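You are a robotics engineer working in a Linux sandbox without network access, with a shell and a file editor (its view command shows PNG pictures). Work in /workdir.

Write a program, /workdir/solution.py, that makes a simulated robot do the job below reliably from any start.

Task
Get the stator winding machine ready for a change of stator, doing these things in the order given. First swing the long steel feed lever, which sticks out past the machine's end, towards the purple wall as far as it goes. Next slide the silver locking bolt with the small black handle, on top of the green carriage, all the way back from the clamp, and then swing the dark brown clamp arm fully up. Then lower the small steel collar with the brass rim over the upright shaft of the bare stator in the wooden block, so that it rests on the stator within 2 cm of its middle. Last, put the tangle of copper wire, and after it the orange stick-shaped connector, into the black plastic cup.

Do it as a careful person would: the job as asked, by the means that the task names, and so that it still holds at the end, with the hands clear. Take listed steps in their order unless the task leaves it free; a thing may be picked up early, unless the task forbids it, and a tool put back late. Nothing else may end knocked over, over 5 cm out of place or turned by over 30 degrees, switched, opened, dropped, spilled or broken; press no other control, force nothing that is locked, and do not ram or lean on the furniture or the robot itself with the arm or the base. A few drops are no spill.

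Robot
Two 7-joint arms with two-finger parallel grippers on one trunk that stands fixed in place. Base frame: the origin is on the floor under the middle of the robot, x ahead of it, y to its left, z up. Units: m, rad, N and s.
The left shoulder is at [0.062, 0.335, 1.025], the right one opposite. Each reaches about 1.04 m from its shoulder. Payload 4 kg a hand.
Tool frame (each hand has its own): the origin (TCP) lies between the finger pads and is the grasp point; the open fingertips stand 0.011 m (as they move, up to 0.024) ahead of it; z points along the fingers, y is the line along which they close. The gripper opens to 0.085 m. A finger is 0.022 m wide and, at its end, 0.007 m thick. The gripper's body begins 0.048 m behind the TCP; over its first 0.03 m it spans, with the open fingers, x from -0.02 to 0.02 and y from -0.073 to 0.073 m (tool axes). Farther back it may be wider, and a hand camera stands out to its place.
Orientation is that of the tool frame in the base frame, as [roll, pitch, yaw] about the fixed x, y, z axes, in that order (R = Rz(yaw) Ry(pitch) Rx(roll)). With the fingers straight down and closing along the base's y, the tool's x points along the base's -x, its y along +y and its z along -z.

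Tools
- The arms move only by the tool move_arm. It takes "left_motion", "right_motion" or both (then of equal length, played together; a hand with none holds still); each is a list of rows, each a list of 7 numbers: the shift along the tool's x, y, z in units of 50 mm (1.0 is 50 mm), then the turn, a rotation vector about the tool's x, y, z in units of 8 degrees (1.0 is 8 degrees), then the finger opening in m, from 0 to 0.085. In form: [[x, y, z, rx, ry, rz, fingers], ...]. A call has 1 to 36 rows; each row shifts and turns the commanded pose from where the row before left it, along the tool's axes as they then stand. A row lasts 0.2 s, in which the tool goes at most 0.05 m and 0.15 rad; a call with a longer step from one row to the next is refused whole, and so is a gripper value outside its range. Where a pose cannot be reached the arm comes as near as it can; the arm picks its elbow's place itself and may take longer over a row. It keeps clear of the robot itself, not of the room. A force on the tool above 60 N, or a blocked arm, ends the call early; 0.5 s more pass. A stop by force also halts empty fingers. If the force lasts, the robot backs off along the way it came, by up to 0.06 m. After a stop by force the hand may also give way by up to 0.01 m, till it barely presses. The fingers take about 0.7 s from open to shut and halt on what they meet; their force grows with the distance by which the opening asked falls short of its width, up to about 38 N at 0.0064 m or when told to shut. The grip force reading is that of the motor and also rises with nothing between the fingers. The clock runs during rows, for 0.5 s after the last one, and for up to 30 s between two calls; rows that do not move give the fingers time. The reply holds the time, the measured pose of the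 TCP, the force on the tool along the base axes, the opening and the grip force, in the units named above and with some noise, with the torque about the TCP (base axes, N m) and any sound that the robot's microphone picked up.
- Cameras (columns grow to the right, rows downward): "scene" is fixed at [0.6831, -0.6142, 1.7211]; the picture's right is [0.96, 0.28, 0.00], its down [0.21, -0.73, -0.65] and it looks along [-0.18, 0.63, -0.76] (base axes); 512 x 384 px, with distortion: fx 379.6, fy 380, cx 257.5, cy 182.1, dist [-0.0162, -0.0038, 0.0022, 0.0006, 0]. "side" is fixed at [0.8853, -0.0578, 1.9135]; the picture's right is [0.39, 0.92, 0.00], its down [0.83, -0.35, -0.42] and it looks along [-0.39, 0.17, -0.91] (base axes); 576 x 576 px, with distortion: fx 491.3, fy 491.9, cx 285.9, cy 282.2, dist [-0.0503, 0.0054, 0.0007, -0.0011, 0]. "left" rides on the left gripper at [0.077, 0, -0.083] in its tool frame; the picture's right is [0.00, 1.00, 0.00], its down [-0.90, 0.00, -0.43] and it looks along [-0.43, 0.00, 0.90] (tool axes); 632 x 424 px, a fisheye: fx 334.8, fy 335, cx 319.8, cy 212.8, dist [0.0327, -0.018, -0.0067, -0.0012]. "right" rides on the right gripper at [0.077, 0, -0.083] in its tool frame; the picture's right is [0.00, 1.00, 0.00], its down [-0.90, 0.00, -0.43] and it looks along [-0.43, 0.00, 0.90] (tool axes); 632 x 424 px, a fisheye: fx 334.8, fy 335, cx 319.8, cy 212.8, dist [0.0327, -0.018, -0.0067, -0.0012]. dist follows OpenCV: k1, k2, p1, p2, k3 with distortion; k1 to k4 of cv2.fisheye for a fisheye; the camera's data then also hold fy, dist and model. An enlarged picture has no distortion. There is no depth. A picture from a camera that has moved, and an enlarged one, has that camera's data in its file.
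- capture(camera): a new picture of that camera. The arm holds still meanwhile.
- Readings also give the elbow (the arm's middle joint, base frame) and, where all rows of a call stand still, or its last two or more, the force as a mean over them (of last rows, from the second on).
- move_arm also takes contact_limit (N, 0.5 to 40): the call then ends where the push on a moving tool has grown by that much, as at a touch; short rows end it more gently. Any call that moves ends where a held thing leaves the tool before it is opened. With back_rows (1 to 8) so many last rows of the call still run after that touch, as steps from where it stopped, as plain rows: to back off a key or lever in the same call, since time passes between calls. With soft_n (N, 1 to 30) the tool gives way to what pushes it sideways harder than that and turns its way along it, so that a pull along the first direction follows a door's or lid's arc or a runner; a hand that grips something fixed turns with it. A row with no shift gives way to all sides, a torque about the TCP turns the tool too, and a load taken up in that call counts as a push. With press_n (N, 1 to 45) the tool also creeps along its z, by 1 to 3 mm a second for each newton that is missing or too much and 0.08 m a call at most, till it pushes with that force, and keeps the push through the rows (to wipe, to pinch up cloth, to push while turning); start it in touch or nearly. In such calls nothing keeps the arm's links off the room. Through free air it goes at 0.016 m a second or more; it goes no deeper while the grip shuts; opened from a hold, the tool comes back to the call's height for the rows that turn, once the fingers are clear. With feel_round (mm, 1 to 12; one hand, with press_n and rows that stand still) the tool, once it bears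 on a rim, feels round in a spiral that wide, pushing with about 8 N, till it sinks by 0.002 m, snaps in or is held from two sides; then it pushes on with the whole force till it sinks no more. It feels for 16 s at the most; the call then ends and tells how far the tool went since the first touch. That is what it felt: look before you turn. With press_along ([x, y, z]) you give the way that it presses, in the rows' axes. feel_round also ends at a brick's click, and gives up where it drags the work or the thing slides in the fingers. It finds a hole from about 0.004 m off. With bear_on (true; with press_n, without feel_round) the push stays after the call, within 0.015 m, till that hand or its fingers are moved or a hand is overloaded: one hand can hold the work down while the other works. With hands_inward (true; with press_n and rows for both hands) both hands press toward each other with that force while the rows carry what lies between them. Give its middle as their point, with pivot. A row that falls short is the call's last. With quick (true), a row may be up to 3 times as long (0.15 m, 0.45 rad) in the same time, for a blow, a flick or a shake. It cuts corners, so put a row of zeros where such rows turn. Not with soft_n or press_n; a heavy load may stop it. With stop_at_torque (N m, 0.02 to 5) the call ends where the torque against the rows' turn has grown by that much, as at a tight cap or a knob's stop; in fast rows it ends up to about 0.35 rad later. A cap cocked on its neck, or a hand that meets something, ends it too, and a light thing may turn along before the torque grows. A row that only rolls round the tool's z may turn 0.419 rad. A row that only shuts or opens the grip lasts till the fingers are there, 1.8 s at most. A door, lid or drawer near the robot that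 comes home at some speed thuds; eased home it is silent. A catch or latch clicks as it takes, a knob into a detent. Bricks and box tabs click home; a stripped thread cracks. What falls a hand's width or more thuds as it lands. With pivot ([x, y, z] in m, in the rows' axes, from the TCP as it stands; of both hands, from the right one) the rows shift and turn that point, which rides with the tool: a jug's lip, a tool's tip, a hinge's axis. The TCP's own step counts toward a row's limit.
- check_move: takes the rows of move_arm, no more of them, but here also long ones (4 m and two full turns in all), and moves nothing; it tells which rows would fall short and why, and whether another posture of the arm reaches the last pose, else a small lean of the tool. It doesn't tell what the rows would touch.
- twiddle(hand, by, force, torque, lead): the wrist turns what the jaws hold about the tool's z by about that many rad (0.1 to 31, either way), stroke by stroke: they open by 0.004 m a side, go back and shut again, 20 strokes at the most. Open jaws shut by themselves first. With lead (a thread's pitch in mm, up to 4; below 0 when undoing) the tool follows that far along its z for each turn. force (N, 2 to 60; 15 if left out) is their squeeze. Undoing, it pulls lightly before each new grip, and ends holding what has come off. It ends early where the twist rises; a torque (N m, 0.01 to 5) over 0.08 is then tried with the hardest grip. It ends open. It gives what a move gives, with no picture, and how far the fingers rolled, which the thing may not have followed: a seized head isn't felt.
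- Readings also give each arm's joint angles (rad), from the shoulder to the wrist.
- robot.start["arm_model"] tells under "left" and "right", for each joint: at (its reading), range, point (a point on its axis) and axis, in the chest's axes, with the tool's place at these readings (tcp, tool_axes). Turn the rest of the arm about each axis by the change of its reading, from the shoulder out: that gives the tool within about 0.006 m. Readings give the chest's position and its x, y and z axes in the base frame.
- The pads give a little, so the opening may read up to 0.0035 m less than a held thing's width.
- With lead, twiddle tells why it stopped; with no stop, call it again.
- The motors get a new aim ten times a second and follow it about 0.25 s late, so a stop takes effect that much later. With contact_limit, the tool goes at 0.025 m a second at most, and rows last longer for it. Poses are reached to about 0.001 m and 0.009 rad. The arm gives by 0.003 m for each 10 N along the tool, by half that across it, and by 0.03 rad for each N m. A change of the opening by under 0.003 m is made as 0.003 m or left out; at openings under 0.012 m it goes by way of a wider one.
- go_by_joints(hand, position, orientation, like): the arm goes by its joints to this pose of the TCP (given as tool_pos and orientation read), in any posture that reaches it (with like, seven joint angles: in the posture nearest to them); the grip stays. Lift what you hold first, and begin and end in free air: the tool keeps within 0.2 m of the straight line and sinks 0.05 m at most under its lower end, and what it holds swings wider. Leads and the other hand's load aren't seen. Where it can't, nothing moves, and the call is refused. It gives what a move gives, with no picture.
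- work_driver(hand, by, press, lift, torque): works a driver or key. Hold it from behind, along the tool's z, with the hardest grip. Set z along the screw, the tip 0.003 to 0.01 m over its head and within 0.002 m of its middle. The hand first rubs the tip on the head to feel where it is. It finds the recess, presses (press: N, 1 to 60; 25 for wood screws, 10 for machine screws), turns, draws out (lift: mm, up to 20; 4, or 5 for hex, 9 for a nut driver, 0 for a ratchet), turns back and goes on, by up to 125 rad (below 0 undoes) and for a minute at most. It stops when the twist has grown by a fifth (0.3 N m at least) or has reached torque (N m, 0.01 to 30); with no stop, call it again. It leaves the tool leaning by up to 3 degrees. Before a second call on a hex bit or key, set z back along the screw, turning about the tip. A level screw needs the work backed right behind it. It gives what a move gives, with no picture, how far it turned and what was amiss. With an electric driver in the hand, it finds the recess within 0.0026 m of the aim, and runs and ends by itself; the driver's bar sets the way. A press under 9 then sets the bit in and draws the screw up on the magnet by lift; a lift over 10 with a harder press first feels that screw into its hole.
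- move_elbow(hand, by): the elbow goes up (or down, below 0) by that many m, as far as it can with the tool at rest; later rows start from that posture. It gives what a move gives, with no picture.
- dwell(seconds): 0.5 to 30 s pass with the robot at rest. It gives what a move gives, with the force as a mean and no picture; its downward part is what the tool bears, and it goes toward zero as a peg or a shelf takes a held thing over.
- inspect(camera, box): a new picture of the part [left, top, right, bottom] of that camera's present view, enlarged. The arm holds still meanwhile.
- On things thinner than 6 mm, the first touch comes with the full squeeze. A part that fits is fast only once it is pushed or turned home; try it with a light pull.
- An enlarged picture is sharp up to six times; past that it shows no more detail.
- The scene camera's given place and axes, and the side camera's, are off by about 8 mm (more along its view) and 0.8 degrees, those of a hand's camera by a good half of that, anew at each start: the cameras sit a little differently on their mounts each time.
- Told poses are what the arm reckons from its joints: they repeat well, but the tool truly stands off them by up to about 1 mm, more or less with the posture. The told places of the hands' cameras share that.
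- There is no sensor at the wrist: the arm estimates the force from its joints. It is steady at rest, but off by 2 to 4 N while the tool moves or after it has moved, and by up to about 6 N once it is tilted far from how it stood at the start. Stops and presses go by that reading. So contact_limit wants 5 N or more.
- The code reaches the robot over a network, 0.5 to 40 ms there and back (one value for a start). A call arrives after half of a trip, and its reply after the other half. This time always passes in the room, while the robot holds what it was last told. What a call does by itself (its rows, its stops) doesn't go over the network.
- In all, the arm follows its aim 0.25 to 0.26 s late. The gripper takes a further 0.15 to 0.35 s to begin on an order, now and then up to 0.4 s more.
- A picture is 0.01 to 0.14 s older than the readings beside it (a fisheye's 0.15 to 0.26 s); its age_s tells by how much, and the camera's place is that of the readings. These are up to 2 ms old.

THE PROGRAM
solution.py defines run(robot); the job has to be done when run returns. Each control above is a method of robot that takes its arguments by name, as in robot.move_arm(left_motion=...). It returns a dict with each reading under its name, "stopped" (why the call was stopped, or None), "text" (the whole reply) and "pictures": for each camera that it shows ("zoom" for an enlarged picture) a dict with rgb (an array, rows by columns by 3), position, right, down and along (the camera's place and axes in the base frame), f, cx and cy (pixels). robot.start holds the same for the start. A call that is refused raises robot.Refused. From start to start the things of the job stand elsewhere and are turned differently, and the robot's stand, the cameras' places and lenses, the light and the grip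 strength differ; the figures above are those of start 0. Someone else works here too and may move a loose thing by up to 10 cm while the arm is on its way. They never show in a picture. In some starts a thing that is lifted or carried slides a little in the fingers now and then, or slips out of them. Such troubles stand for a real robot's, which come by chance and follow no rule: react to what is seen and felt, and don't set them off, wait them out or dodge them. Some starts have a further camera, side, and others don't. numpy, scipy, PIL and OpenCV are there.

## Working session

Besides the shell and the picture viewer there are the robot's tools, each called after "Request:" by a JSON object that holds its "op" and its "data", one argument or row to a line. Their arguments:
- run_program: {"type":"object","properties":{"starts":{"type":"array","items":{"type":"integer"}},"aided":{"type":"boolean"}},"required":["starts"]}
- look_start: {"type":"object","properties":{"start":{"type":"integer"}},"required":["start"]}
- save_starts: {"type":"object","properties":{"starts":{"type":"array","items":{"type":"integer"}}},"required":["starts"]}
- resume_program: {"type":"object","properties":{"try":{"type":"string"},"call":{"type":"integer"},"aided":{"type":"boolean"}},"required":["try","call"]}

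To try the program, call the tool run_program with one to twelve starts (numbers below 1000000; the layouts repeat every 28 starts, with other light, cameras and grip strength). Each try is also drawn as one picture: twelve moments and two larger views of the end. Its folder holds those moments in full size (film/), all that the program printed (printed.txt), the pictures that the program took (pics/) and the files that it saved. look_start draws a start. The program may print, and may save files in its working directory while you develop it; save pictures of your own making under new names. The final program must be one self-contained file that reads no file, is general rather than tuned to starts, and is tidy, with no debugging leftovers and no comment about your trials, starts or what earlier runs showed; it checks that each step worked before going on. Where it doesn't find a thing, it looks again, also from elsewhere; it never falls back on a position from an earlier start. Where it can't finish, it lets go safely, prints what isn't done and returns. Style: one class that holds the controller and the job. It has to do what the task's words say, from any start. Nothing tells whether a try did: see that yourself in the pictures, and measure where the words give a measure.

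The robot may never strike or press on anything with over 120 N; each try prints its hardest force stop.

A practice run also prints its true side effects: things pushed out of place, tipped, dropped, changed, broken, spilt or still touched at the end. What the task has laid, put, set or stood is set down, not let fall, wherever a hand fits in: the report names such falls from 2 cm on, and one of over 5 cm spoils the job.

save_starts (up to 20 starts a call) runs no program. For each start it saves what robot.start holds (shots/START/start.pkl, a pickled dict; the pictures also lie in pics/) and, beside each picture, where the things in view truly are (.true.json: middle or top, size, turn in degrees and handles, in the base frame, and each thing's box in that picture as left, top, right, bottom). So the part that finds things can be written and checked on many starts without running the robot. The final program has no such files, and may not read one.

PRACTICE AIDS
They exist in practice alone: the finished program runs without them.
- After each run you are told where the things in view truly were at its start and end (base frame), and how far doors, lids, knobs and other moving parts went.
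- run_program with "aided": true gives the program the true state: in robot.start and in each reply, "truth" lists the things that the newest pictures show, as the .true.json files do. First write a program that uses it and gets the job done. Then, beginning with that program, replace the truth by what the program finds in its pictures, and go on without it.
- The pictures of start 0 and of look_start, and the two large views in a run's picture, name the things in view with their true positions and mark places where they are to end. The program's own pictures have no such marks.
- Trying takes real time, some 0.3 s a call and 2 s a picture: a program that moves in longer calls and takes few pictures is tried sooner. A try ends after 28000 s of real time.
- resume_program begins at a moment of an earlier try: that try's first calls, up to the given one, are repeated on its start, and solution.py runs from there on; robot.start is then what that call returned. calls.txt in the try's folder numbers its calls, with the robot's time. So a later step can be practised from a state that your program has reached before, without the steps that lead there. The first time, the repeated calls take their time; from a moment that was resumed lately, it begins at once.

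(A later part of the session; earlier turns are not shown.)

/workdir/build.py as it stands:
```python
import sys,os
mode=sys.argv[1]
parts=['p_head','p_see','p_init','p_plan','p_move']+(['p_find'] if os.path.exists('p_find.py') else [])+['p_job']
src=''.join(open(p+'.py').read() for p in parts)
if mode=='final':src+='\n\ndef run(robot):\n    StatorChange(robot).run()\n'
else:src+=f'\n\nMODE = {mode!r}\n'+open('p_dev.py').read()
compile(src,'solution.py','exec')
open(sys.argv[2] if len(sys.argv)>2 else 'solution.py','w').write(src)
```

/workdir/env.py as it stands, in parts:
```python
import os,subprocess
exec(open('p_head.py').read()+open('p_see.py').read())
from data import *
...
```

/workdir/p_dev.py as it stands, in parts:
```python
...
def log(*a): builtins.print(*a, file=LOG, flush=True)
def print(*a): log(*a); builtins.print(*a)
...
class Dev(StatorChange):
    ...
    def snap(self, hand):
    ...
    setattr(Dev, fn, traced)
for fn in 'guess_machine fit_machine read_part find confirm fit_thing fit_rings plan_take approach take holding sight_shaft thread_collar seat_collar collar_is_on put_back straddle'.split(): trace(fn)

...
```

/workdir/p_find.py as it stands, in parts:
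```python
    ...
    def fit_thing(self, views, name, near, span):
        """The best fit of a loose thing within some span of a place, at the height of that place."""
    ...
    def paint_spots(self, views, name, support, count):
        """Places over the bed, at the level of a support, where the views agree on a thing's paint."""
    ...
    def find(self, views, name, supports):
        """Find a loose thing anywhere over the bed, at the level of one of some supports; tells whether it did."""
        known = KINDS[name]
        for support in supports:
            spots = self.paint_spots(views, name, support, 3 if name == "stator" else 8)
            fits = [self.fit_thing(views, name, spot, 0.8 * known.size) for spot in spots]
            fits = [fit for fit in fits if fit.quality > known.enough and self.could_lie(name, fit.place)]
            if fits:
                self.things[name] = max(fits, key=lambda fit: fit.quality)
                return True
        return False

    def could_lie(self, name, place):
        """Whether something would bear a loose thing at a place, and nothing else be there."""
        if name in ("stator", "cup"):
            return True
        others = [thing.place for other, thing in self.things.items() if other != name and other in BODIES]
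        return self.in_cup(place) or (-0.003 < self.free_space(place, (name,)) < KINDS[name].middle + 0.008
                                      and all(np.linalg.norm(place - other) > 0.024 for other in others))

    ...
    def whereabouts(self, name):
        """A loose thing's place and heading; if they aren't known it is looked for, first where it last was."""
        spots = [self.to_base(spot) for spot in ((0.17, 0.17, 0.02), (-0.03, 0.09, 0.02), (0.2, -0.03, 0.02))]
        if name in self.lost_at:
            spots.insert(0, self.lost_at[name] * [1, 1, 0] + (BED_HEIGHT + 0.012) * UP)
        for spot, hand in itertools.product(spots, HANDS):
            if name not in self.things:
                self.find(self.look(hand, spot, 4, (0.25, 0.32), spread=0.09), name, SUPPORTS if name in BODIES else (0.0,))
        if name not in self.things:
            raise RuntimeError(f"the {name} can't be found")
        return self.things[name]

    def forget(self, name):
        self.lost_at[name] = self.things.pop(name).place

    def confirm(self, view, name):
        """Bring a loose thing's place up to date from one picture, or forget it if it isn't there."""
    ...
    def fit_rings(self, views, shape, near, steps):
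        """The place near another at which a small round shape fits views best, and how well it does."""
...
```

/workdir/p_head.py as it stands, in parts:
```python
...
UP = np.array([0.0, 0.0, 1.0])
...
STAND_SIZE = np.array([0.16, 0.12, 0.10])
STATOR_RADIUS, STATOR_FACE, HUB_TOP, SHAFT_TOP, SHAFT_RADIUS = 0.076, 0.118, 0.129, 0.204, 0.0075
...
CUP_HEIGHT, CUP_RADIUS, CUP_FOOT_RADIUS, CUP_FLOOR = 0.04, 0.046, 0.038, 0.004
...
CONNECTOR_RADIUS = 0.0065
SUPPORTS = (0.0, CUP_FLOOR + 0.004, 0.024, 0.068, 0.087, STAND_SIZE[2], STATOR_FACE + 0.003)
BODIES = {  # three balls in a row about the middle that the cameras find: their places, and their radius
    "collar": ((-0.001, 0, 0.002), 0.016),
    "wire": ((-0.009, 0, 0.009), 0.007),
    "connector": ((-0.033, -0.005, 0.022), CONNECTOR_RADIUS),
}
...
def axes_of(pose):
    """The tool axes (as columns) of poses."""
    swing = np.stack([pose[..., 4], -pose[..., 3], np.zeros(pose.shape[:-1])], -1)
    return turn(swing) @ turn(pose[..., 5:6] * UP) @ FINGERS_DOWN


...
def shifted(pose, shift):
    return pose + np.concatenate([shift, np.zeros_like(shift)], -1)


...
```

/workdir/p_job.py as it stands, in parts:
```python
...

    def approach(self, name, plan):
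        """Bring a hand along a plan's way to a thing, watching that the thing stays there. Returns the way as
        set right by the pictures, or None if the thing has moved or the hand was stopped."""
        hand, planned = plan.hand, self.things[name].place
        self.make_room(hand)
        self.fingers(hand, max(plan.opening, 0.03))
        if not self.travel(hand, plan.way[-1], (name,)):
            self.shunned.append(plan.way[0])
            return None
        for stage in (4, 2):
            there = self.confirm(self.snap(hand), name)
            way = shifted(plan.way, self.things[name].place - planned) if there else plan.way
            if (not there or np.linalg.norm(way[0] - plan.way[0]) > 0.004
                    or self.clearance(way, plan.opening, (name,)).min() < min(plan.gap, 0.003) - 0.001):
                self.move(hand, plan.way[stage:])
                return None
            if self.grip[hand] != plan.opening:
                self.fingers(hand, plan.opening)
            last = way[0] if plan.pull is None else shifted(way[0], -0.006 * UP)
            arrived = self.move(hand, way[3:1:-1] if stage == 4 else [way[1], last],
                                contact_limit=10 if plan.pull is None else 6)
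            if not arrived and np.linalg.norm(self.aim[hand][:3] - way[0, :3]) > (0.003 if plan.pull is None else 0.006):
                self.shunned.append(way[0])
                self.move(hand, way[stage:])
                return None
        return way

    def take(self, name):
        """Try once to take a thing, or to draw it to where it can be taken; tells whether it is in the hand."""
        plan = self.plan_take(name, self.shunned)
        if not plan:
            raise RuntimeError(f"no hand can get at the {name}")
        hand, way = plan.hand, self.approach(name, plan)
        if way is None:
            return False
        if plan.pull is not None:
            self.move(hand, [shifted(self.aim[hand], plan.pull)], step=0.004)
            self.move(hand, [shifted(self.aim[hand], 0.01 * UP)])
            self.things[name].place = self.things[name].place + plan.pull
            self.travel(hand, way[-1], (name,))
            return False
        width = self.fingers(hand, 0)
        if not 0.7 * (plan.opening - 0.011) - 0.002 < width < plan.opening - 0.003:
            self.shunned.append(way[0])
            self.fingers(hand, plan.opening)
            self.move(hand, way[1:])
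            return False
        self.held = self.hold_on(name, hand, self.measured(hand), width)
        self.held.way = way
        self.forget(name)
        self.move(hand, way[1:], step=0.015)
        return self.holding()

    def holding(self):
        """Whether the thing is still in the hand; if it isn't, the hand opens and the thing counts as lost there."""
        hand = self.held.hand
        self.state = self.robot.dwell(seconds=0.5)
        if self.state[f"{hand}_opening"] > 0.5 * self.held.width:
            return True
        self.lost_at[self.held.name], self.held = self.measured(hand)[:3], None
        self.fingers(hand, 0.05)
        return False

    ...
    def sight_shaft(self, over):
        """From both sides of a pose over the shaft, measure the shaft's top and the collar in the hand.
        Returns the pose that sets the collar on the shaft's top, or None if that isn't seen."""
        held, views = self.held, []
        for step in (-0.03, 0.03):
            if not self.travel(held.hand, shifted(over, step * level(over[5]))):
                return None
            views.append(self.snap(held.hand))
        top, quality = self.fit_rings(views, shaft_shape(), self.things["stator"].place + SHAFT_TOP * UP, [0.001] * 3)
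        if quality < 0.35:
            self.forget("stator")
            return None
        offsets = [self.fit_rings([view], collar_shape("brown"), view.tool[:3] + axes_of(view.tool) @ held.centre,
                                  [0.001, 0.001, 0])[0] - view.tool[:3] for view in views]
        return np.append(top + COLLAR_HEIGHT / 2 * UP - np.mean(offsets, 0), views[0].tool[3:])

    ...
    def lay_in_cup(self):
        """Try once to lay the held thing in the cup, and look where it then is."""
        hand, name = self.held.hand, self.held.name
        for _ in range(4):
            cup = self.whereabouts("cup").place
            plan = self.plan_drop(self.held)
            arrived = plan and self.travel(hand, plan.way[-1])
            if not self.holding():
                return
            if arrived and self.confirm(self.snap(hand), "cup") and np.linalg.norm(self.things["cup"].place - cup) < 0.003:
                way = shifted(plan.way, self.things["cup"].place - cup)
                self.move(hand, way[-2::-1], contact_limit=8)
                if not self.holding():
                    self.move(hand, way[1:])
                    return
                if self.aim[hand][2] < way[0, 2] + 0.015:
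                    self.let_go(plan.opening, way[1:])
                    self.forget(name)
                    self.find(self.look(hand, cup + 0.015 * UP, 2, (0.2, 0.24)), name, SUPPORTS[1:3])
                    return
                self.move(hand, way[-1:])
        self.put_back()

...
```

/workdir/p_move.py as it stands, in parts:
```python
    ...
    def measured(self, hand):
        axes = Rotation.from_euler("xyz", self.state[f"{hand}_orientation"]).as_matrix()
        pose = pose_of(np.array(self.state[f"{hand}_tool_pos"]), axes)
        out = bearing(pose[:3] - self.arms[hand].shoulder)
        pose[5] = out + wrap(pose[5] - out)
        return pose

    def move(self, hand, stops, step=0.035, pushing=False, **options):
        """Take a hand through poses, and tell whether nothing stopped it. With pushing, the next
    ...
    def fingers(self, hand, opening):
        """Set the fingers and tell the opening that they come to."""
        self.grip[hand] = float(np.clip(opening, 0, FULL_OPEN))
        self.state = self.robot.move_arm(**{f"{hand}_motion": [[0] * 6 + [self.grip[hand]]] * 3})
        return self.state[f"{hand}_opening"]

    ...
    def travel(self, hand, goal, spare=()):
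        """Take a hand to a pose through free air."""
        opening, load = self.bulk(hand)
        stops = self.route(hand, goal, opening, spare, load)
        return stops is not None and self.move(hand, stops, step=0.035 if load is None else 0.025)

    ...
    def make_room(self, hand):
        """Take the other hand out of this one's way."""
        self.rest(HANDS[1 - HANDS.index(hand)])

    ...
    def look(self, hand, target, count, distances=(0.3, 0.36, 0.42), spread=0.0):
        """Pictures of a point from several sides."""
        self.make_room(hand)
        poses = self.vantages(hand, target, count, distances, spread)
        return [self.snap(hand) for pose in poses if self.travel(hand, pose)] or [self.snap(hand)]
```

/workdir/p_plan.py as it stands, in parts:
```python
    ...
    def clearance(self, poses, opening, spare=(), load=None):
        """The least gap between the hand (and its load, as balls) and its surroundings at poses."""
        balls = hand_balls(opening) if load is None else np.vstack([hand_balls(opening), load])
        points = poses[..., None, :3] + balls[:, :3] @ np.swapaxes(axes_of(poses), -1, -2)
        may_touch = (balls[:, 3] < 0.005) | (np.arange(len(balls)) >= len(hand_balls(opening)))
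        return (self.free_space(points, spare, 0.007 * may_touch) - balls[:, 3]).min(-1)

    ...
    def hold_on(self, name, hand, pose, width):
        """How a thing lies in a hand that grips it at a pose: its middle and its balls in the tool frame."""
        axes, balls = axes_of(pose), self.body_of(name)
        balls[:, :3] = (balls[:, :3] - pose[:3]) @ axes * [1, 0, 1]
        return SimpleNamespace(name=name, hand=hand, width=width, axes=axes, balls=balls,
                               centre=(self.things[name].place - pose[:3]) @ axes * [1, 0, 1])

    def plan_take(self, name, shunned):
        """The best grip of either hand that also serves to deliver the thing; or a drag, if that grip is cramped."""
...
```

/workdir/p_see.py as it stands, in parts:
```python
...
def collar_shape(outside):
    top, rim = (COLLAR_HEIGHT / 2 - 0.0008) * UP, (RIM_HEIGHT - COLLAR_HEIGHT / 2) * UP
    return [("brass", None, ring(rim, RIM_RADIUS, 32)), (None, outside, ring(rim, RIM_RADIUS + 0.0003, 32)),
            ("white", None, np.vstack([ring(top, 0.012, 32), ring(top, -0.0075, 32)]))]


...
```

Request:
{"op": "run_program", "data": {
  "starts": [9,10],
  "aided": true
}}

```text
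start 9: the program ran to its end; ended at 365 s after 186 calls; force stops 0; side effects: none; picture: runs/025_start9/film.png
truly, at the start (base frame, m): feed lever middle [0.6, -0.107, 0.932], turned to 56.0 degrees (shut 0.0, open 56.0); clamp locking bolt middle [0.876, 0.23, 1.04], slid to 0.055 (shut 0.0, open 0.055); shaft clamp middle [0.914, 0.278, 1.025], turned to -0.0 degrees (shut 0.0, open 115.0); shaft spacer collar middle [0.73, 0.165, 0.865], turned -45.0 degrees; bare stator middle [0.578, 0.069, 0.981], turned -45.0 degrees; copper wire wad middle [0.72, 0.281, 0.855], turned -45.0 degrees; canopy black top [0.667, 0.193, 0.854], turned -45.0 degrees; orange lead connector middle [0.609, -0.097, 0.856], turned -45.0 degrees; wooden stator stand middle [0.578, 0.069, 0.9], turned 45.0 degrees; fan canopy middle [0.667, 0.193, 0.87], turned -45.0 degrees
truly, at the end (base frame, m): feed lever middle [0.673, -0.193, 0.932], turned to -0.0 degrees (shut 0.0, open 56.0); clamp locking bolt middle [0.788, 0.142, 1.04], slid to 0.0 (shut 0.0, open 0.055); shaft clamp middle [0.828, 0.193, 1.045], turned to 115.0 degrees (shut 0.0, open 115.0); shaft spacer collar middle [0.578, 0.07, 0.993], turned -53.0 degrees; bare stator middle [0.578, 0.069, 0.981], turned -44.0 degrees; copper wire wad middle [0.665, 0.193, 0.859], turned -4.0 degrees; canopy black top [0.667, 0.193, 0.854], turned -45.0 degrees; orange lead connector middle [0.669, 0.191, 0.871], turned -144.0 degrees
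truly, parts that move: feed lever turns from 0 (shut) to 56 (open) degrees: 56 at the start, -0 to 56 on the way, -0 at the end; clamp locking bolt slides from 0 (shut) to 55 (open) mm: 55 at the start, -0 to 55 on the way, 0 at the end; shaft clamp turns from 0 (shut) to 115 (open) degrees: -0 at the start, -0 to 115 on the way, 115 at the end; stator slide slides from 0 (shut) to 70 (open) mm: 70 at the start, -0 to 70 on the way, -0 at the end; winding flyer turns from 0 (shut) to 360 (open) degrees: 0 at the start, 0 to 0 on the way, 0 at the end

start 10: the program ran to its end; ended at 704 s after 400 calls; force stops 0; side effects: none; picture: runs/025_start10/film.png
truly, at the start (base frame, m): feed lever middle [0.635, -0.142, 0.932], turned to 56.0 degrees (shut 0.0, open 56.0); clamp locking bolt middle [0.912, 0.195, 1.04], slid to 0.055 (shut 0.0, open 0.055); shaft clamp middle [0.949, 0.243, 1.025], turned to -0.0 degrees (shut 0.0, open 115.0); shaft spacer collar middle [0.751, 0.082, 0.865], turned -24.0 degrees; bare stator middle [0.612, 0.033, 0.981], turned -45.0 degrees; copper wire wad middle [0.754, 0.245, 0.855], turned -45.0 degrees; canopy black top [0.701, 0.157, 0.854], turned -45.0 degrees; orange lead connector middle [0.644, -0.132, 0.856], turned -45.0 degrees; wooden stator stand middle [0.612, 0.033, 0.9], turned 45.0 degrees
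truly, at the end (base frame, m): feed lever middle [0.709, -0.228, 0.932], turned to -0.0 degrees (shut 0.0, open 56.0); clamp locking bolt middle [0.823, 0.107, 1.04], slid to 0.0 (shut 0.0, open 0.055); shaft clamp middle [0.864, 0.158, 1.045], turned to 115.0 degrees (shut 0.0, open 115.0); shaft spacer collar middle [0.612, 0.033, 0.993], turned 16.0 degrees; bare stator middle [0.612, 0.033, 0.981], turned -45.0 degrees; copper wire wad middle [0.733, 0.223, 0.855], turned -44.0 degrees; canopy black top [0.701, 0.157, 0.854], turned -45.0 degrees; orange lead connector middle [0.644, -0.132, 0.856], turned -45.0 degrees
truly, parts that move: feed lever turns from 0 (shut) to 56 (open) degrees: 56 at the start, -0 to 56 on the way, -0 at the end; clamp locking bolt slides from 0 (shut) to 55 (open) mm: 55 at the start, -0 to 55 on the way, 0 at the end; shaft clamp turns from 0 (shut) to 115 (open) degrees: -0 at the start, -0 to 115 on the way, 115 at the end; stator slide slides from 0 (shut) to 70 (open) mm: 70 at the start, -0 to 70 on the way, -0 at the end; winding flyer turns from 0 (shut) to 360 (open) degrees: 0 at the start, 0 to 0 on the way, 0 at the end
Stopped: the wire doesn't get into the cup. Not done: put the wire in the cup; put the connector in the cup.
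```

```bash
cd /workdir && grep -v '^  \[' runs/025_start10/log.txt | cut -c1-210 | head -90
```

```text
* guess_machine  0.5618837   (array([ 0.75, -0.12,  0.85]), np.float64(44.46))
* fit_machine  0.4389   (array([ 0.7517, -0.1172,  0.85  ]), np.float64(44.96))
* read_part lever 2.6529 0.5400  TRUE 56.0 
* find stator True <[0.6112 0.0327 0.85  ] h45 q0.43> TRUE [0.612, 0.033, 0.9] yaw45.0 tilt0 err[ -0.8  -0.3 -50. ] 
* find cup True <[0.7007 0.1562 0.85  ] h0 q0.61> TRUE [0.701, 0.157, 0.87] yaw-45.0 tilt0 err[ -0.3  -0.8 -20. ] 
* find collar True <[0.7499 0.083  0.865 ] h0 q0.73> TRUE [0.751, 0.082, 0.865] yaw-24.0 tilt0 err[-1.1  1.   0. ] 
* find connector True <[ 0.6462 -0.1283  0.8565] h46 q0.82> TRUE [0.644, -0.132, 0.856] yaw-45.0 tilt90 err[2.2 3.7 0.5] 
* find wire True <[0.7529 0.2416 0.8555] h126 q0.72> TRUE [0.754, 0.245, 0.855] yaw-45.0 tilt0 err[-1.1 -3.4  0.5] 
* straddle lever True   
* read_part lever 3.6303 0.6329  TRUE -0.0 
* read_part bolt 0.0000 0.4790  TRUE 0.055 
* fit_machine  0.2893   (array([ 0.7515, -0.1172,  0.85  ]), np.float64(44.73))
* straddle bolt True   
* read_part bolt 0.0540 0.5205  TRUE -0.0 
* straddle clamp True   
* read_part clamp 2.1118 0.3774  TRUE 115.0 
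* plan_take collar <left [0.748, 0.089, 0.884, 0.179, -0.492, -1.222] o0.036 gap6.3 m9.2 pullNone>   
* fit_thing collar <[0.7509 0.0808 0.865 ] h0 q0.76>   
* confirm collar True  TRUE [0.751, 0.082, 0.865] yaw-24.0 tilt0 err[-0.1 -1.2  0. ] 
* fit_thing collar <[0.7507 0.0804 0.865 ] h0 q0.63>   
* confirm collar True  TRUE [0.751, 0.082, 0.865] yaw-24.0 tilt0 err[-0.3 -1.6  0. ] 
* approach collar ok   
* holding  True   
* take collar True   
* fit_rings  [0.6134 0.032  1.051 ] 0.6293   
* fit_rings  [0.5847 0.0493 1.0886] 0.2247   
* fit_rings  [0.6376 0.0176 1.0888] 0.2341   
* sight_shaft  [ 0.6079  0.0349  1.0858  0.4561 -0.2679 -0.525 ]   
* holding  True   
* holding  True   
* thread_collar  True   
* seat_collar  True   
* fit_rings  [0.6098 0.034  0.9954] 0.2927   
* collar_is_on  True   
* plan_take wire <left [0.756, 0.243, 0.887, 0.244, 0.094, 0.367] o0.000 gap7.0 m16.8 pull[-0.0104 -0.006   0.    ]>   
* fit_thing wire <[0.7556 0.2441 0.8555] h131 q0.61>   
* confirm wire True  TRUE [0.754, 0.245, 0.855] yaw-45.0 tilt0 err[ 1.6 -0.9  0.5] 
* fit_thing wire <[0.7649 0.2288 0.8555] h99 q0.14>   
* confirm wire False  TRUE [0.733, 0.223, 0.855] yaw-44.0 tilt0 
* approach wire None   
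* take wire False   
* find wire True <[0.733  0.2212 0.8555] h131 q0.59> TRUE [0.733, 0.223, 0.855] yaw-44.0 tilt0 err[ 0.  -1.8  0.5] 
* plan_take wire <left [0.736, 0.221, 0.887, 0.261, -0.02, -0.078] o0.000 gap7.0 m17.0 pull[0.0031 0.0116 0.    ]>   
* fit_thing wire <[0.7342 0.2214 0.8555] h135 q0.55>   
* confirm wire True  TRUE [0.733, 0.223, 0.855] yaw-44.0 tilt0 err[ 1.2 -1.6  0.5] 
* fit_thing wire <[0.7349 0.215  0.8555] h51 q0.25>   
* confirm wire False  TRUE [0.733, 0.223, 0.855] yaw-44.0 tilt0 
* approach wire None   
* take wire False   
* find wire True <[0.7331 0.2211 0.8555] h140 q0.59> TRUE [0.733, 0.223, 0.855] yaw-44.0 tilt0 err[ 0.1 -1.9  0.5] 
* plan_take wire <left [0.736, 0.221, 0.887, 0.258, -0.045, -0.175] o0.000 gap7.0 m17.0 pull[0.006  0.0104 0.    ]>   
* fit_thing wire <[0.7349 0.2201 0.8555] h137 q0.66>   
* confirm wire True  TRUE [0.733, 0.223, 0.855] yaw-44.0 tilt0 err[ 1.9 -2.9  0.5] 
* fit_thing wire <[0.7354 0.2151 0.8555] h56 q0.17>   
* confirm wire False  TRUE [0.733, 0.223, 0.855] yaw-44.0 tilt0 
* approach wire None   
* take wire False   
* find wire True <[0.7332 0.2214 0.8555] h141 q0.60> TRUE [0.733, 0.223, 0.855] yaw-44.0 tilt0 err[ 0.2 -1.6  0.5] 
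* plan_take wire <left [0.737, 0.221, 0.887, 0.258, -0.042, -0.16] o0.000 gap7.0 m17.0 pull[0.006  0.0104 0.    ]>   
* fit_thing wire <[0.7345 0.2204 0.8555] h137 q0.58>   
* confirm wire True  TRUE [0.733, 0.223, 0.855] yaw-44.0 tilt0 err[ 1.5 -2.6  0.5] 
* fit_thing wire <[0.7403 0.2106 0.8555] h103 q0.16>   
* confirm wire False  TRUE [0.733, 0.223, 0.855] yaw-44.0 tilt0 
* approach wire None   
* take wire False   
* find wire True <[0.7333 0.2205 0.8555] h143 q0.62> TRUE [0.733, 0.223, 0.855] yaw-44.0 tilt0 err[ 0.3 -2.5  0.5] 
* plan_take wire <left [0.737, 0.22, 0.887, 0.26, -0.034, -0.13] o0.000 gap7.0 m16.6 pull[0.0031 0.0116 0.    ]>   
* fit_thing wire <[0.7348 0.2203 0.8555] h138 q0.61>   
* confirm wire True  TRUE [0.733, 0.223, 0.855] yaw-44.0 tilt0 err[ 1.8 -2.7  0.5] 
* fit_thing wire <[0.7381 0.2119 0.8555] h88 q0.16>   
* confirm wire False  TRUE [0.733, 0.223, 0.855] yaw-44.0 tilt0 
* approach wire None   
* take wire False   
* find wire True <[0.7334 0.2206 0.8555] h143 q0.63> TRUE [0.733, 0.223, 0.855] yaw-44.0 tilt0 err[ 0.4 -2.4  0.5] 
* plan_take wire <left [0.737, 0.22, 0.887, 0.26, -0.03, -0.115] o0.000 gap7.0 m16.2 pull[0.0031 0.0116 0.    ]>   
* fit_thing wire <[0.7349 0.2208 0.8555] h138 q0.55>   
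* confirm wire True  TRUE [0.733, 0.223, 0.855] yaw-44.0 tilt0 err[ 1.9 -2.2  0.5] 
* fit_thing wire <[0.7361 0.2151 0.8555] h62 q0.20>   
* confirm wire False  TRUE [0.733, 0.223, 0.855] yaw-44.0 tilt0 
* approach wire None   
* take wire False   
* find wire True <[0.7334 0.2206 0.8555] h143 q0.64> TRUE [0.733, 0.223, 0.855] yaw-44.0 tilt0 err[ 0.4 -2.4  0.5] 
* plan_take wire <left [0.737, 0.22, 0.887, 0.26, -0.03, -0.115] o0.000 gap7.0 m16.2 pull[0.0031 0.0116 0.    ]>   
* fit_thing wire <[0.7346 0.221  0.8555] h134 q0.57>   
* confirm wire True  TRUE [0.733, 0.223, 0.855] yaw-44.0 tilt0 err[ 1.6 -2.   0.5] 
* fit_thing wire <[0.7354 0.2139 0.8555] h67 q0.20>   
* confirm wire False  TRUE [0.733, 0.223, 0.855] yaw-44.0 tilt0 
* approach wire None   
* take wire False   
* find wire True <[0.7331 0.2205 0.8555] h131 q0.59> TRUE [0.733, 0.223, 0.855] yaw-44.0 tilt0 err[ 0.1 -2.5  0.5] 
```

```bash
cd /workdir && for r in 025_start9 025_start10; do awk '/take collar True/,/collar_is_on/' runs/$r/log.txt | cut -c1-170 | sed 's/ q\[[^]]*\]//'; done; grep -v '^  \[' runs/025_start9/log.txt | cut -c1-170 | tail -32
```

```text
* take collar True   
  [98] t228 l n15 [0.5469, 0.0871, 1.1171] F[2.9, 1.3, -3.1] o0.0231 g20.7   
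  [100] snap 20 left ['sight_shaft', 'seat_collar', 'fit_collar']
  [101] t231 l n10 [0.5978, 0.0567, 1.1162] F[0.6, 1.8, -2.6] o0.0231 g21.5   
  [103] snap 21 left ['sight_shaft', 'seat_collar', 'fit_collar']
* fit_rings  [0.5796 0.07   1.053 ] 0.6198   
* fit_rings  [0.5537 0.0847 1.0904] 0.3563   
* fit_rings  [0.6051 0.0547 1.089 ] 0.2475   
* sight_shaft  [ 0.5728  0.0727  1.0951  0.4534 -0.2547 -0.5215]   
* holding  True   
  [105] t234 l n1 [0.5736, 0.0728, 1.1141] F[2.6, 1.4, -1.2] o0.0231 g20.8   
  [106] t236 l n2 [0.5721, 0.0731, 1.0995] F[0.0, -0.8, -2.4] o0.0231 g20.8   
  [107] t238 l n7 [0.5736, 0.0727, 1.0798] F[2.1, 1.1, -0.8] o0.0231 g20.7   
* holding  True   
* thread_collar  True   
  [109] t243 l n2 [0.5734, 0.073, 1.0197] F[2.6, 0.2, 2.6] o0.0231 g19.7 stopped in row 2 (left hand): the force on the tool change
  [110] t244 l n3 [0.5733, 0.073, 1.0197] F[2.9, -0.1, 2.1] o0.0449 g0.1   
  [111] t246 l n3 [0.5737, 0.0732, 1.1149] F[1.7, 1.3, -1.9] o0.0449 g0.0   
* seat_collar  True   
  [112] t247 l n5 [0.4966, 0.0803, 1.0789] F[2.3, 1.4, 0.3] o0.0449 g0.2   
  [114] snap 22 left ['look', 'collar_is_on', 'fit_collar']
* take collar True   
  [98] t221 l n16 [0.579, 0.0517, 1.1089] F[-2.6, -1.8, -0.8] o0.0248 g21.8   
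  [100] snap 20 left ['sight_shaft', 'seat_collar', 'fit_collar']
  [101] t224 l n6 [0.6323, 0.0209, 1.1083] F[-2.0, -1.8, -0.8] o0.0248 g22.0   
  [103] snap 21 left ['sight_shaft', 'seat_collar', 'fit_collar']
* fit_rings  [0.6134 0.032  1.051 ] 0.6293   
* fit_rings  [0.5847 0.0493 1.0886] 0.2247   
* fit_rings  [0.6376 0.0176 1.0888] 0.2341   
* sight_shaft  [ 0.6079  0.0349  1.0858  0.4561 -0.2679 -0.525 ]   
* holding  True   
  [105] t227 l n1 [0.6076, 0.0349, 1.1058] F[-2.2, -1.3, -1.0] o0.0248 g21.8   
  [106] t229 l n2 [0.6077, 0.0351, 1.0899] F[-2.1, -2.3, 0.0] o0.0248 g21.5   
  [107] t230 l n7 [0.6078, 0.035, 1.0887] F[-2.7, -1.0, 0.7] o0.0248 g21.9 stopped in row 4 (left hand): the force on the tool chan
  [108] t231 l n1 [0.6078, 0.0349, 1.0892] F[-1.8, -1.3, -0.8] o0.0248 g21.1   
  [109] t232 l n2 [0.6077, 0.0346, 1.09] F[-2.6, -0.7, -1.2] o0.0248 g21.3   
  [110] t233 l n7 [0.6075, 0.0352, 1.0885] F[-2.3, -0.7, 1.1] o0.0248 g21.9 stopped in row 4 (left hand): the force on the tool cha
  [111] t234 l n1 [0.6079, 0.0346, 1.0892] F[-2.3, -1.6, -0.8] o0.0248 g22.2   
  [112] t235 l n2 [0.6081, 0.0343, 1.0905] F[-2.7, -1.6, -1.5] o0.0248 g21.7   
  [113] t236 l n7 [0.6082, 0.0342, 1.0885] F[-2.1, -1.9, 0.9] o0.0248 g21.3 stopped in row 4 (left hand): the force on the tool cha
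  [114] t237 l n1 [0.6082, 0.0341, 1.0889] F[-1.8, -2.1, -0.3] o0.0248 g21.4   
  [115] t238 l n2 [0.6091, 0.0354, 1.0904] F[-2.7, -1.2, -1.3] o0.0248 g21.4   
  [116] t239 l n7 [0.6089, 0.035, 1.088] F[-2.5, -1.4, -1.1] o0.0248 g21.7 stopped in row 4 (left hand): the force on the tool chan
  [117] t240 l n1 [0.609, 0.035, 1.0902] F[-1.7, -1.2, -1.4] o0.0248 g22.2   
  [118] t241 l n2 [0.6073, 0.0344, 1.0898] F[-2.0, -2.4, -1.2] o0.0248 g21.8   
  [119] t242 l n7 [0.6066, 0.0341, 1.0885] F[-2.0, -1.7, -0.4] o0.0248 g21.2 stopped in row 4 (left hand): the force on the tool ch
  [120] t243 l n1 [0.6067, 0.0345, 1.089] F[-1.5, -1.8, -1.4] o0.0248 g22.0   
  [121] t244 l n2 [0.6078, 0.0344, 1.0904] F[-1.8, -1.8, -1.3] o0.0248 g22.4   
  [122] t245 l n7 [0.6074, 0.0334, 1.0886] F[-2.3, -0.5, -0.1] o0.0248 g21.8 stopped in row 4 (left hand): the force on the tool ch
  [123] t246 l n1 [0.6078, 0.0346, 1.0898] F[-2.4, -2.0, -0.7] o0.0248 g21.5   
  [124] t247 l n2 [0.6069, 0.0337, 1.0896] F[-1.6, -1.4, -0.8] o0.0248 g21.8   
  [125] t248 l n7 [0.6074, 0.0335, 1.0886] F[-2.4, -1.9, 0.0] o0.0248 g21.9 stopped in row 4 (left hand): the force on the tool cha
  [126] t249 l n1 [0.6074, 0.0334, 1.0891] F[-1.8, -2.1, -1.3] o0.0248 g21.9   
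  [127] t250 l n2 [0.6074, 0.0345, 1.0902] F[-2.9, -1.8, -1.3] o0.0248 g22.2   
  [128] t251 l n7 [0.6071, 0.0347, 1.0882] F[-1.6, -1.5, 0.7] o0.0248 g21.7 stopped in row 4 (left hand): the force on the tool cha
  [129] t252 l n1 [0.607, 0.0343, 1.0901] F[-1.9, -1.9, -1.0] o0.0248 g22.0   
  [130] t252 l n2 [0.6086, 0.0358, 1.0892] F[-2.7, -2.0, -0.9] o0.0248 g21.8   
  [131] t254 l n7 [0.6083, 0.0349, 1.0694] F[-1.4, -0.6, -0.2] o0.0248 g21.4   
* holding  True   
* thread_collar  True   
  [133] t259 l n2 [0.6083, 0.0353, 1.0122] F[-2.7, -1.4, 0.6] o0.0248 g21.8 stopped in row 2 (left hand): the force on the tool cha
  [134] t260 l n3 [0.6081, 0.0354, 1.012] F[-2.8, -1.1, -0.3] o0.0451 g0.1   
  [135] t261 l n3 [0.6082, 0.0356, 1.1075] F[-2.6, -1.5, -0.2] o0.0451 g0.1   
* seat_collar  True   
  [136] t264 l n8 [0.5381, 0.1026, 1.0498] F[-3.3, -1.2, -0.1] o0.0451 g0.1   
  [138] snap 22 left ['look', 'collar_is_on', 'fit_collar']
* plan_take wire <left [0.702, 0.272, 0.877, 0.117, -0.129, -0.833] o0.032 gap7.0 m10.3 pullNone>   
* fit_thing wire <[0.7104 0.273  0.8555] h144 q0.55>   
* confirm wire True  TRUE [0.709, 0.275, 0.855] yaw-45.0 tilt0 err[ 1.4 -2.   0.5] 
* approach wire None   
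* take wire False   
* plan_take wire <left [0.708, 0.274, 0.877, 0.142, -0.102, -0.623] o0.032 gap5.4 m8.7 pullNone>   
* fit_thing wire <[0.7104 0.2732 0.8555] h144 q0.58>   
* confirm wire True  TRUE [0.709, 0.275, 0.855] yaw-45.0 tilt0 err[ 1.4 -1.8  0.5] 
* fit_thing wire <[0.711  0.2735 0.8555] h140 q0.52>   
* confirm wire True  TRUE [0.709, 0.275, 0.855] yaw-45.0 tilt0 err[ 2.  -1.5  0.5] 
* approach wire ok   
* holding  True   
* take wire True   
* holding  True   
* fit_thing cup <[0.667  0.1939 0.85  ] h0 q0.67>   
* confirm cup True  TRUE [0.667, 0.193, 0.87] yaw-45.0 tilt0 err[  0.    0.9 -20. ] 
* holding  True   
* find wire True <[0.6658 0.1939 0.8635] h-15 q0.56> TRUE [0.665, 0.194, 0.859] yaw-4.0 tilt0 err[ 0.8 -0.1  4.5] 
* plan_take connector <left [0.605, -0.099, 0.877, 0.627, 0.473, 0.646] o0.028 gap7.0 m3.7 pullNone>   
* fit_thing connector <[ 0.6135 -0.0918  0.8565] h45 q0.86>   
* confirm connector True  TRUE [0.609, -0.097, 0.856] yaw-45.0 tilt90 err[4.5 5.2 0.5] 
* fit_thing connector <[ 0.6133 -0.0918  0.8565] h45 q0.76>   
* confirm connector True  TRUE [0.609, -0.097, 0.856] yaw-45.0 tilt90 err[4.3 5.2 0.5] 
* approach connector ok   
* holding  True   
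* take connector True   
* holding  True   
* fit_thing cup <[0.6678 0.1933 0.85  ] h0 q0.49>   
* confirm cup True  TRUE [0.667, 0.193, 0.87] yaw-45.0 tilt0 err[  0.8   0.3 -20. ] 
* holding  True   
* find connector True <[0.6719 0.1856 0.8645] h305 q0.42> TRUE [0.669, 0.191, 0.871] yaw-144.0 tilt90 err[ 2.9 -5.4 -6.5] 
cpu 33.933094354
```

```bash
cd /workdir && awk '/collar_is_on  /,/approach wire None/' runs/025_start9/log.txt | cut -c1-190 | sed 's/ q\[[^]]*\]//' | head -24
python3 - <<'E'
s=open('p_job.py').read()
old=s[s.index('    def approach('):s.index('        width = self.fingers(hand, 0)\n        if not 0.7')]
new='''    def watch(self, name, plan, stage):
        """Look from a stage of a plan's way whether the thing is still in place, and set the way right by
        a little. If it has moved further, the hand draws back."""
        planned = self.things[name].place
        if self.confirm(self.snap(plan.hand), name):
            change = self.things[name].place - planned
            way = shifted(plan.way, change)
            if (np.linalg.norm(change) < 0.004
                    and self.clearance(way, plan.opening, (name,)).min() > min(plan.gap, 0.003) - 0.001):
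                plan.way = way
                return True
        self.move(plan.hand, plan.way[stage:])
        return False

    def drag(self, name, plan):
        """Set the shut fingers on a thing and draw it over the bed."""
        hand = plan.hand
        self.fingers(hand, 0)
        if self.move(hand, plan.way[-2:0:-1], contact_limit=10):
            self.move(hand, [plan.way[0], shifted(plan.way[0], -0.006 * UP)], contact_limit=6)
        if self.state["stopped"] and np.linalg.norm(self.aim[hand][:3] - plan.way[0, :3]) < 0.006:
            self.move(hand, [shifted(self.aim[hand], plan.pull)], step=0.004)
            self.things[name].place = self.things[name].place + plan.pull
            self.move(hand, [shifted(self.aim[hand], 0.008 * UP)])
            self.move(hand, [shifted(plan.way[0], 0.008 * UP)])
        self.move(hand, plan.way[1:])

    def take(self, name):
        """Try once to take a thing, or to draw it to where it can be taken; tells whether it is in the hand."""
        plan = self.plan_take(name, self.shunned)
        if not plan:
            raise RuntimeError(f"no hand can get at the {name}")
        hand = plan.hand
        self.make_room(hand)
        self.fingers(hand, max(plan.opening, 0.028))
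        if not self.travel(hand, plan.way[-1], (name,)):
            self.shunned.append(plan.way[0])
            return False
        if not self.watch(name, plan, 4):
            return False
        if plan.pull is not None:
            self.shunned.append(plan.way[0])
            self.drag(name, plan)
            return False
        self.fingers(hand, plan.opening)
        if self.move(hand, plan.way[3:1:-1], contact_limit=10):
            if not self.watch(name, plan, 2):
                return False
            self.move(hand, plan.way[1::-1], contact_limit=10)
        self.shunned.append(plan.way[0])
        short = np.linalg.norm(self.aim[hand][:3] - plan.way[0, :3])
        width = self.fingers(hand, 0) if short < 0.003 else 0.0
        if not 0.7 * (plan.opening - 0.014) < width < plan.opening - 0.003:
            self.fingers(hand, plan.opening)
            self.move(hand, plan.way[1 + (short > 0.015) + (short > 0.03):])
            return False
        del self.shunned[-1]
        self.held = self.hold_on(name, hand, self.measured(hand), width)
        self.held.way = plan.way
        self.forget(name)
        self.move(hand, plan.way[1:], step=0.015)
        return self.holding()

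'''
a=s.index('    def approach(');b=s.index('    def holding(')
s=s[:a]+new+s[b:]
s=s.replace('''        offsets = [self.fit_rings([view], collar_shape("brown"), view.tool[:3] + axes_of(view.tool) @ held.centre,
                                  [0.001, 0.001, 0])[0] - view.tool[:3] for view in views]
''','''        seeming = (top[2] - self.things["stator"].place[2] - SHAFT_TOP) * UP
        offsets = [self.fit_rings([view], collar_shape("brown"), view.tool[:3] + axes_of(view.tool) @ held.centre + seeming,
                                  [0.001, 0.001, 0])[0] - view.tool[:3] for view in views]
''')
s=s.replace("name, SUPPORTS[1:3])","name, IN_CUP)")
open('p_job.py','w').write(s)
s=open('p_head.py').read()
s=s.replace("SUPPORTS = (0.0, CUP_FLOOR + 0.004, 0.024, 0.068, 0.087, STAND_SIZE[2], STATOR_FACE + 0.003)","IN_CUP = (0.005, 0.011, 0.017, 0.024)\nOFF_THE_BED = IN_CUP + (0.068, 0.087, STAND_SIZE[2], STATOR_FACE + 0.003)")
open('p_head.py','w').write(s)
s=open('p_find.py').read()
a=s.index("        for support in supports:");b=s.index("    def could_lie")
s=s[:a]+'''        fits = [self.fit_thing(views, name, spot, 0.8 * known.size) for support in supports
                for spot in self.paint_spots(views, name, support, 8 if name in BODIES else 3)]
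        fits = [fit for fit in fits if fit.quality > known.enough and self.could_lie(name, fit.place)]
        if fits:
            self.things[name] = max(fits, key=lambda fit: fit.quality)
        return bool(fits)

'''+s[b:]
s=s.replace('''                self.find(self.look(hand, spot, 4, (0.25, 0.32), spread=0.09), name, SUPPORTS if name in BODIES else (0.0,))
''','''                views = self.look(hand, spot, 4, (0.25, 0.32), spread=0.09)
                if not self.find(views, name, (0.0,)) and name in BODIES:
                    self.find(views, name, OFF_THE_BED)
''')
open('p_find.py','w').write(s)
s=open('p_dev.py').read()
s=s.replace("plan_take approach take","plan_take watch drag take")
open('p_dev.py','w').write(s)
E
cat > summ.py <<'E'
import sys,glob,re
for d in sorted(sum((glob.glob(f'runs/{a}*') for a in sys.argv[1:]),[]),key=lambda d:(d[:8],int(d.split('start')[1]))):
    try:L=open(d+'/log.txt').read().split('\n')
    except Exception:continue
    o=[]
    for l in L:
        w=l.split()
        if not w:continue
        if w[0]=='*':
            f=w[1];q=re.search(r' q(-?\d\.\d\d)>',l)
            if f=='fit_machine':o.append('M'+w[2][1:4])
            elif f=='read_part':o.append(w[2][0].upper()+w[4][1:4])
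            elif f=='find':o.append(w[2][:3]+(q[1][1:] if q and w[3]=='True' else '-NO'))
            elif f=='fit_thing':o.append('~'+q[1][1:])
            elif f=='confirm' and w[3]=='False':o.append('GONE')
            elif f=='straddle' and w[3]=='False':o.append('NOGRIP')
            elif f=='plan_take':o.append('|'+w[2][:3]+w[3][1]);taps=0
            elif f=='drag':o.append('DRAG')
            elif f=='take':o.append('ok' if w[3]=='True' else 'no')
            elif f=='holding' and w[2]=='False':o.append('LOST')
            elif f=='fit_rings':o.append('r'+w[-1][1:4]);taps=0
            elif f=='thread_collar':o.append(f'taps{taps}'+('' if w[2]=='True' else 'FAIL'))
            elif f in('seat_collar','collar_is_on') and w[2]=='False':o.append('NOT'+f)
            elif f=='put_back':o.append('BACK')
        elif w[0][0]=='[':
            if 'force on the tool change' in l:taps=locals().get('taps',0)+1
            elif 'stopped' in l or 'ended' in l:o.append('!'+w[0]+('blocked' if 'blocked' in l else 'left' if 'left the' in l else l[l.index('stopped'):][:70]))
            if 'thud' in l:o.append('THUD'+w[0])
            if 'reach' in l:o.append('REACH'+w[0])
        elif w[0]!='cpu':o.append('<<'+l[:100]+'>>')
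    print(d[5:],' '.join(o))
E
python3 build.py dev; python3 summ.py 025 | cut -c1-500
```

```text
* collar_is_on  True   
* plan_take wire <left [0.72, 0.279, 0.885, 0.0, 0.0, 0.105] o0.000 gap7.0 m17.3 pull[-0.0173 -0.01    0.    ]>   
  [118] t257 l n3 [0.5323, 0.1553, 1.055] F[0.6, 3.5, -1.1] o0.0297 g0.1   
  [119] t260 l n11 [0.72, 0.28, 0.9649] F[1.4, -0.5, -0.7] o0.0297 g0.1   
  [121] snap 24 left ['approach:wire', 'take:wire', 'put_in_cup:wire']
* fit_thing wire <[0.7214 0.2805 0.8555] h145 q0.59>   
* confirm wire True  TRUE [0.72, 0.281, 0.855] yaw-45.0 tilt0 err[ 1.4 -0.5  0.5] 
  [122] t262 l n3 [0.7198, 0.2798, 0.9651] F[1.4, -0.6, -0.9] o0.0 g17.1   
  [123] t265 l n2 [0.7216, 0.2804, 0.915] F[2.5, 0.6, -0.2] o0.0 g16.7   
  [125] snap 25 left ['approach:wire', 'take:wire', 'put_in_cup:wire']
* fit_thing wire <[0.7209 0.2803 0.8555] h132 q0.54>   
* confirm wire True  TRUE [0.72, 0.281, 0.855] yaw-45.0 tilt0 err[ 0.9 -0.7  0.5] 
  [126] t268 l n2 [0.7208, 0.2805, 0.8854] F[0.9, 1.2, -0.8] o0.0 g11.2 stopped in row 2 (left hand): the force on the tool changed by as much as w  
* approach wire ok   
  [127] t270 l n5 [0.704, 0.2702, 0.8856] F[0.6, 2.1, 1.1] o0.0 g16.5   
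  [128] t270 l n1 [0.7037, 0.2703, 0.8956] F[0.8, 1.1, -0.4] o0.0 g16.9   
  [129] t272 l n7 [0.7211, 0.2803, 0.9652] F[1.5, 1.8, -1.6] o0.0 g16.8   
* take wire False   
* plan_take wire <left [0.702, 0.272, 0.877, 0.117, -0.129, -0.833] o0.032 gap7.0 m10.3 pullNone>   
  [130] t275 l n3 [0.7212, 0.2801, 0.9646] F[2.1, 1.7, -2.2] o0.0319 g0.0   
  [131] t279 l n14 [0.7026, 0.2727, 0.9564] F[0.7, 2.3, -0.5] o0.0319 g0.1   
  [133] snap 26 left ['approach:wire', 'take:wire', 'put_in_cup:wire']
* fit_thing wire <[0.7104 0.273  0.8555] h144 q0.55>   
* confirm wire True  TRUE [0.709, 0.275, 0.855] yaw-45.0 tilt0 err[ 1.4 -2.   0.5] 
025_start9 M.51 L.63 sta.49 cup.55 col.69 con.86 wir.71 L.65 B.43 M.36 B.51 C.29 |coll ~.69 ~.65 ok r.61 r.35 r.24 taps0 r.35 |wirl ~.59 ~.54 no |wirl ~.55 no |wirl ~.58 ~.52 ok ~.67 wir.56 |conl ~.86 ~.76 ok ~.49 con.42
025_start10 M.43 L.54 sta.43 cup.61 col.73 con.82 wir.72 L.63 B.47 M.28 B.52 C.37 |coll ~.76 ~.63 ok r.62 r.22 r.23 taps8 r.29 |wirl ~.61 ~.14 GONE no wir.59 |wirl ~.55 ~.25 GONE no REACH[172] wir.59 |wirl ~.66 ~.17 GONE no REACH[200] wir.60 |wirl ~.58 ~.16 GONE no REACH[219] wir.62 |wirl ~.61 ~.16 GONE no REACH[238] wir.63 |wirl ~.55 ~.20 GONE no REACH[257] wir.64 |wirl ~.57 ~.20 GONE no REACH[276] wir.59 |wirl ~.57 ~.18 GONE no REACH[295] wir.61 |wirl ~.60 ~.18 GONE no REACH[314] wir.61 |wirl 
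```

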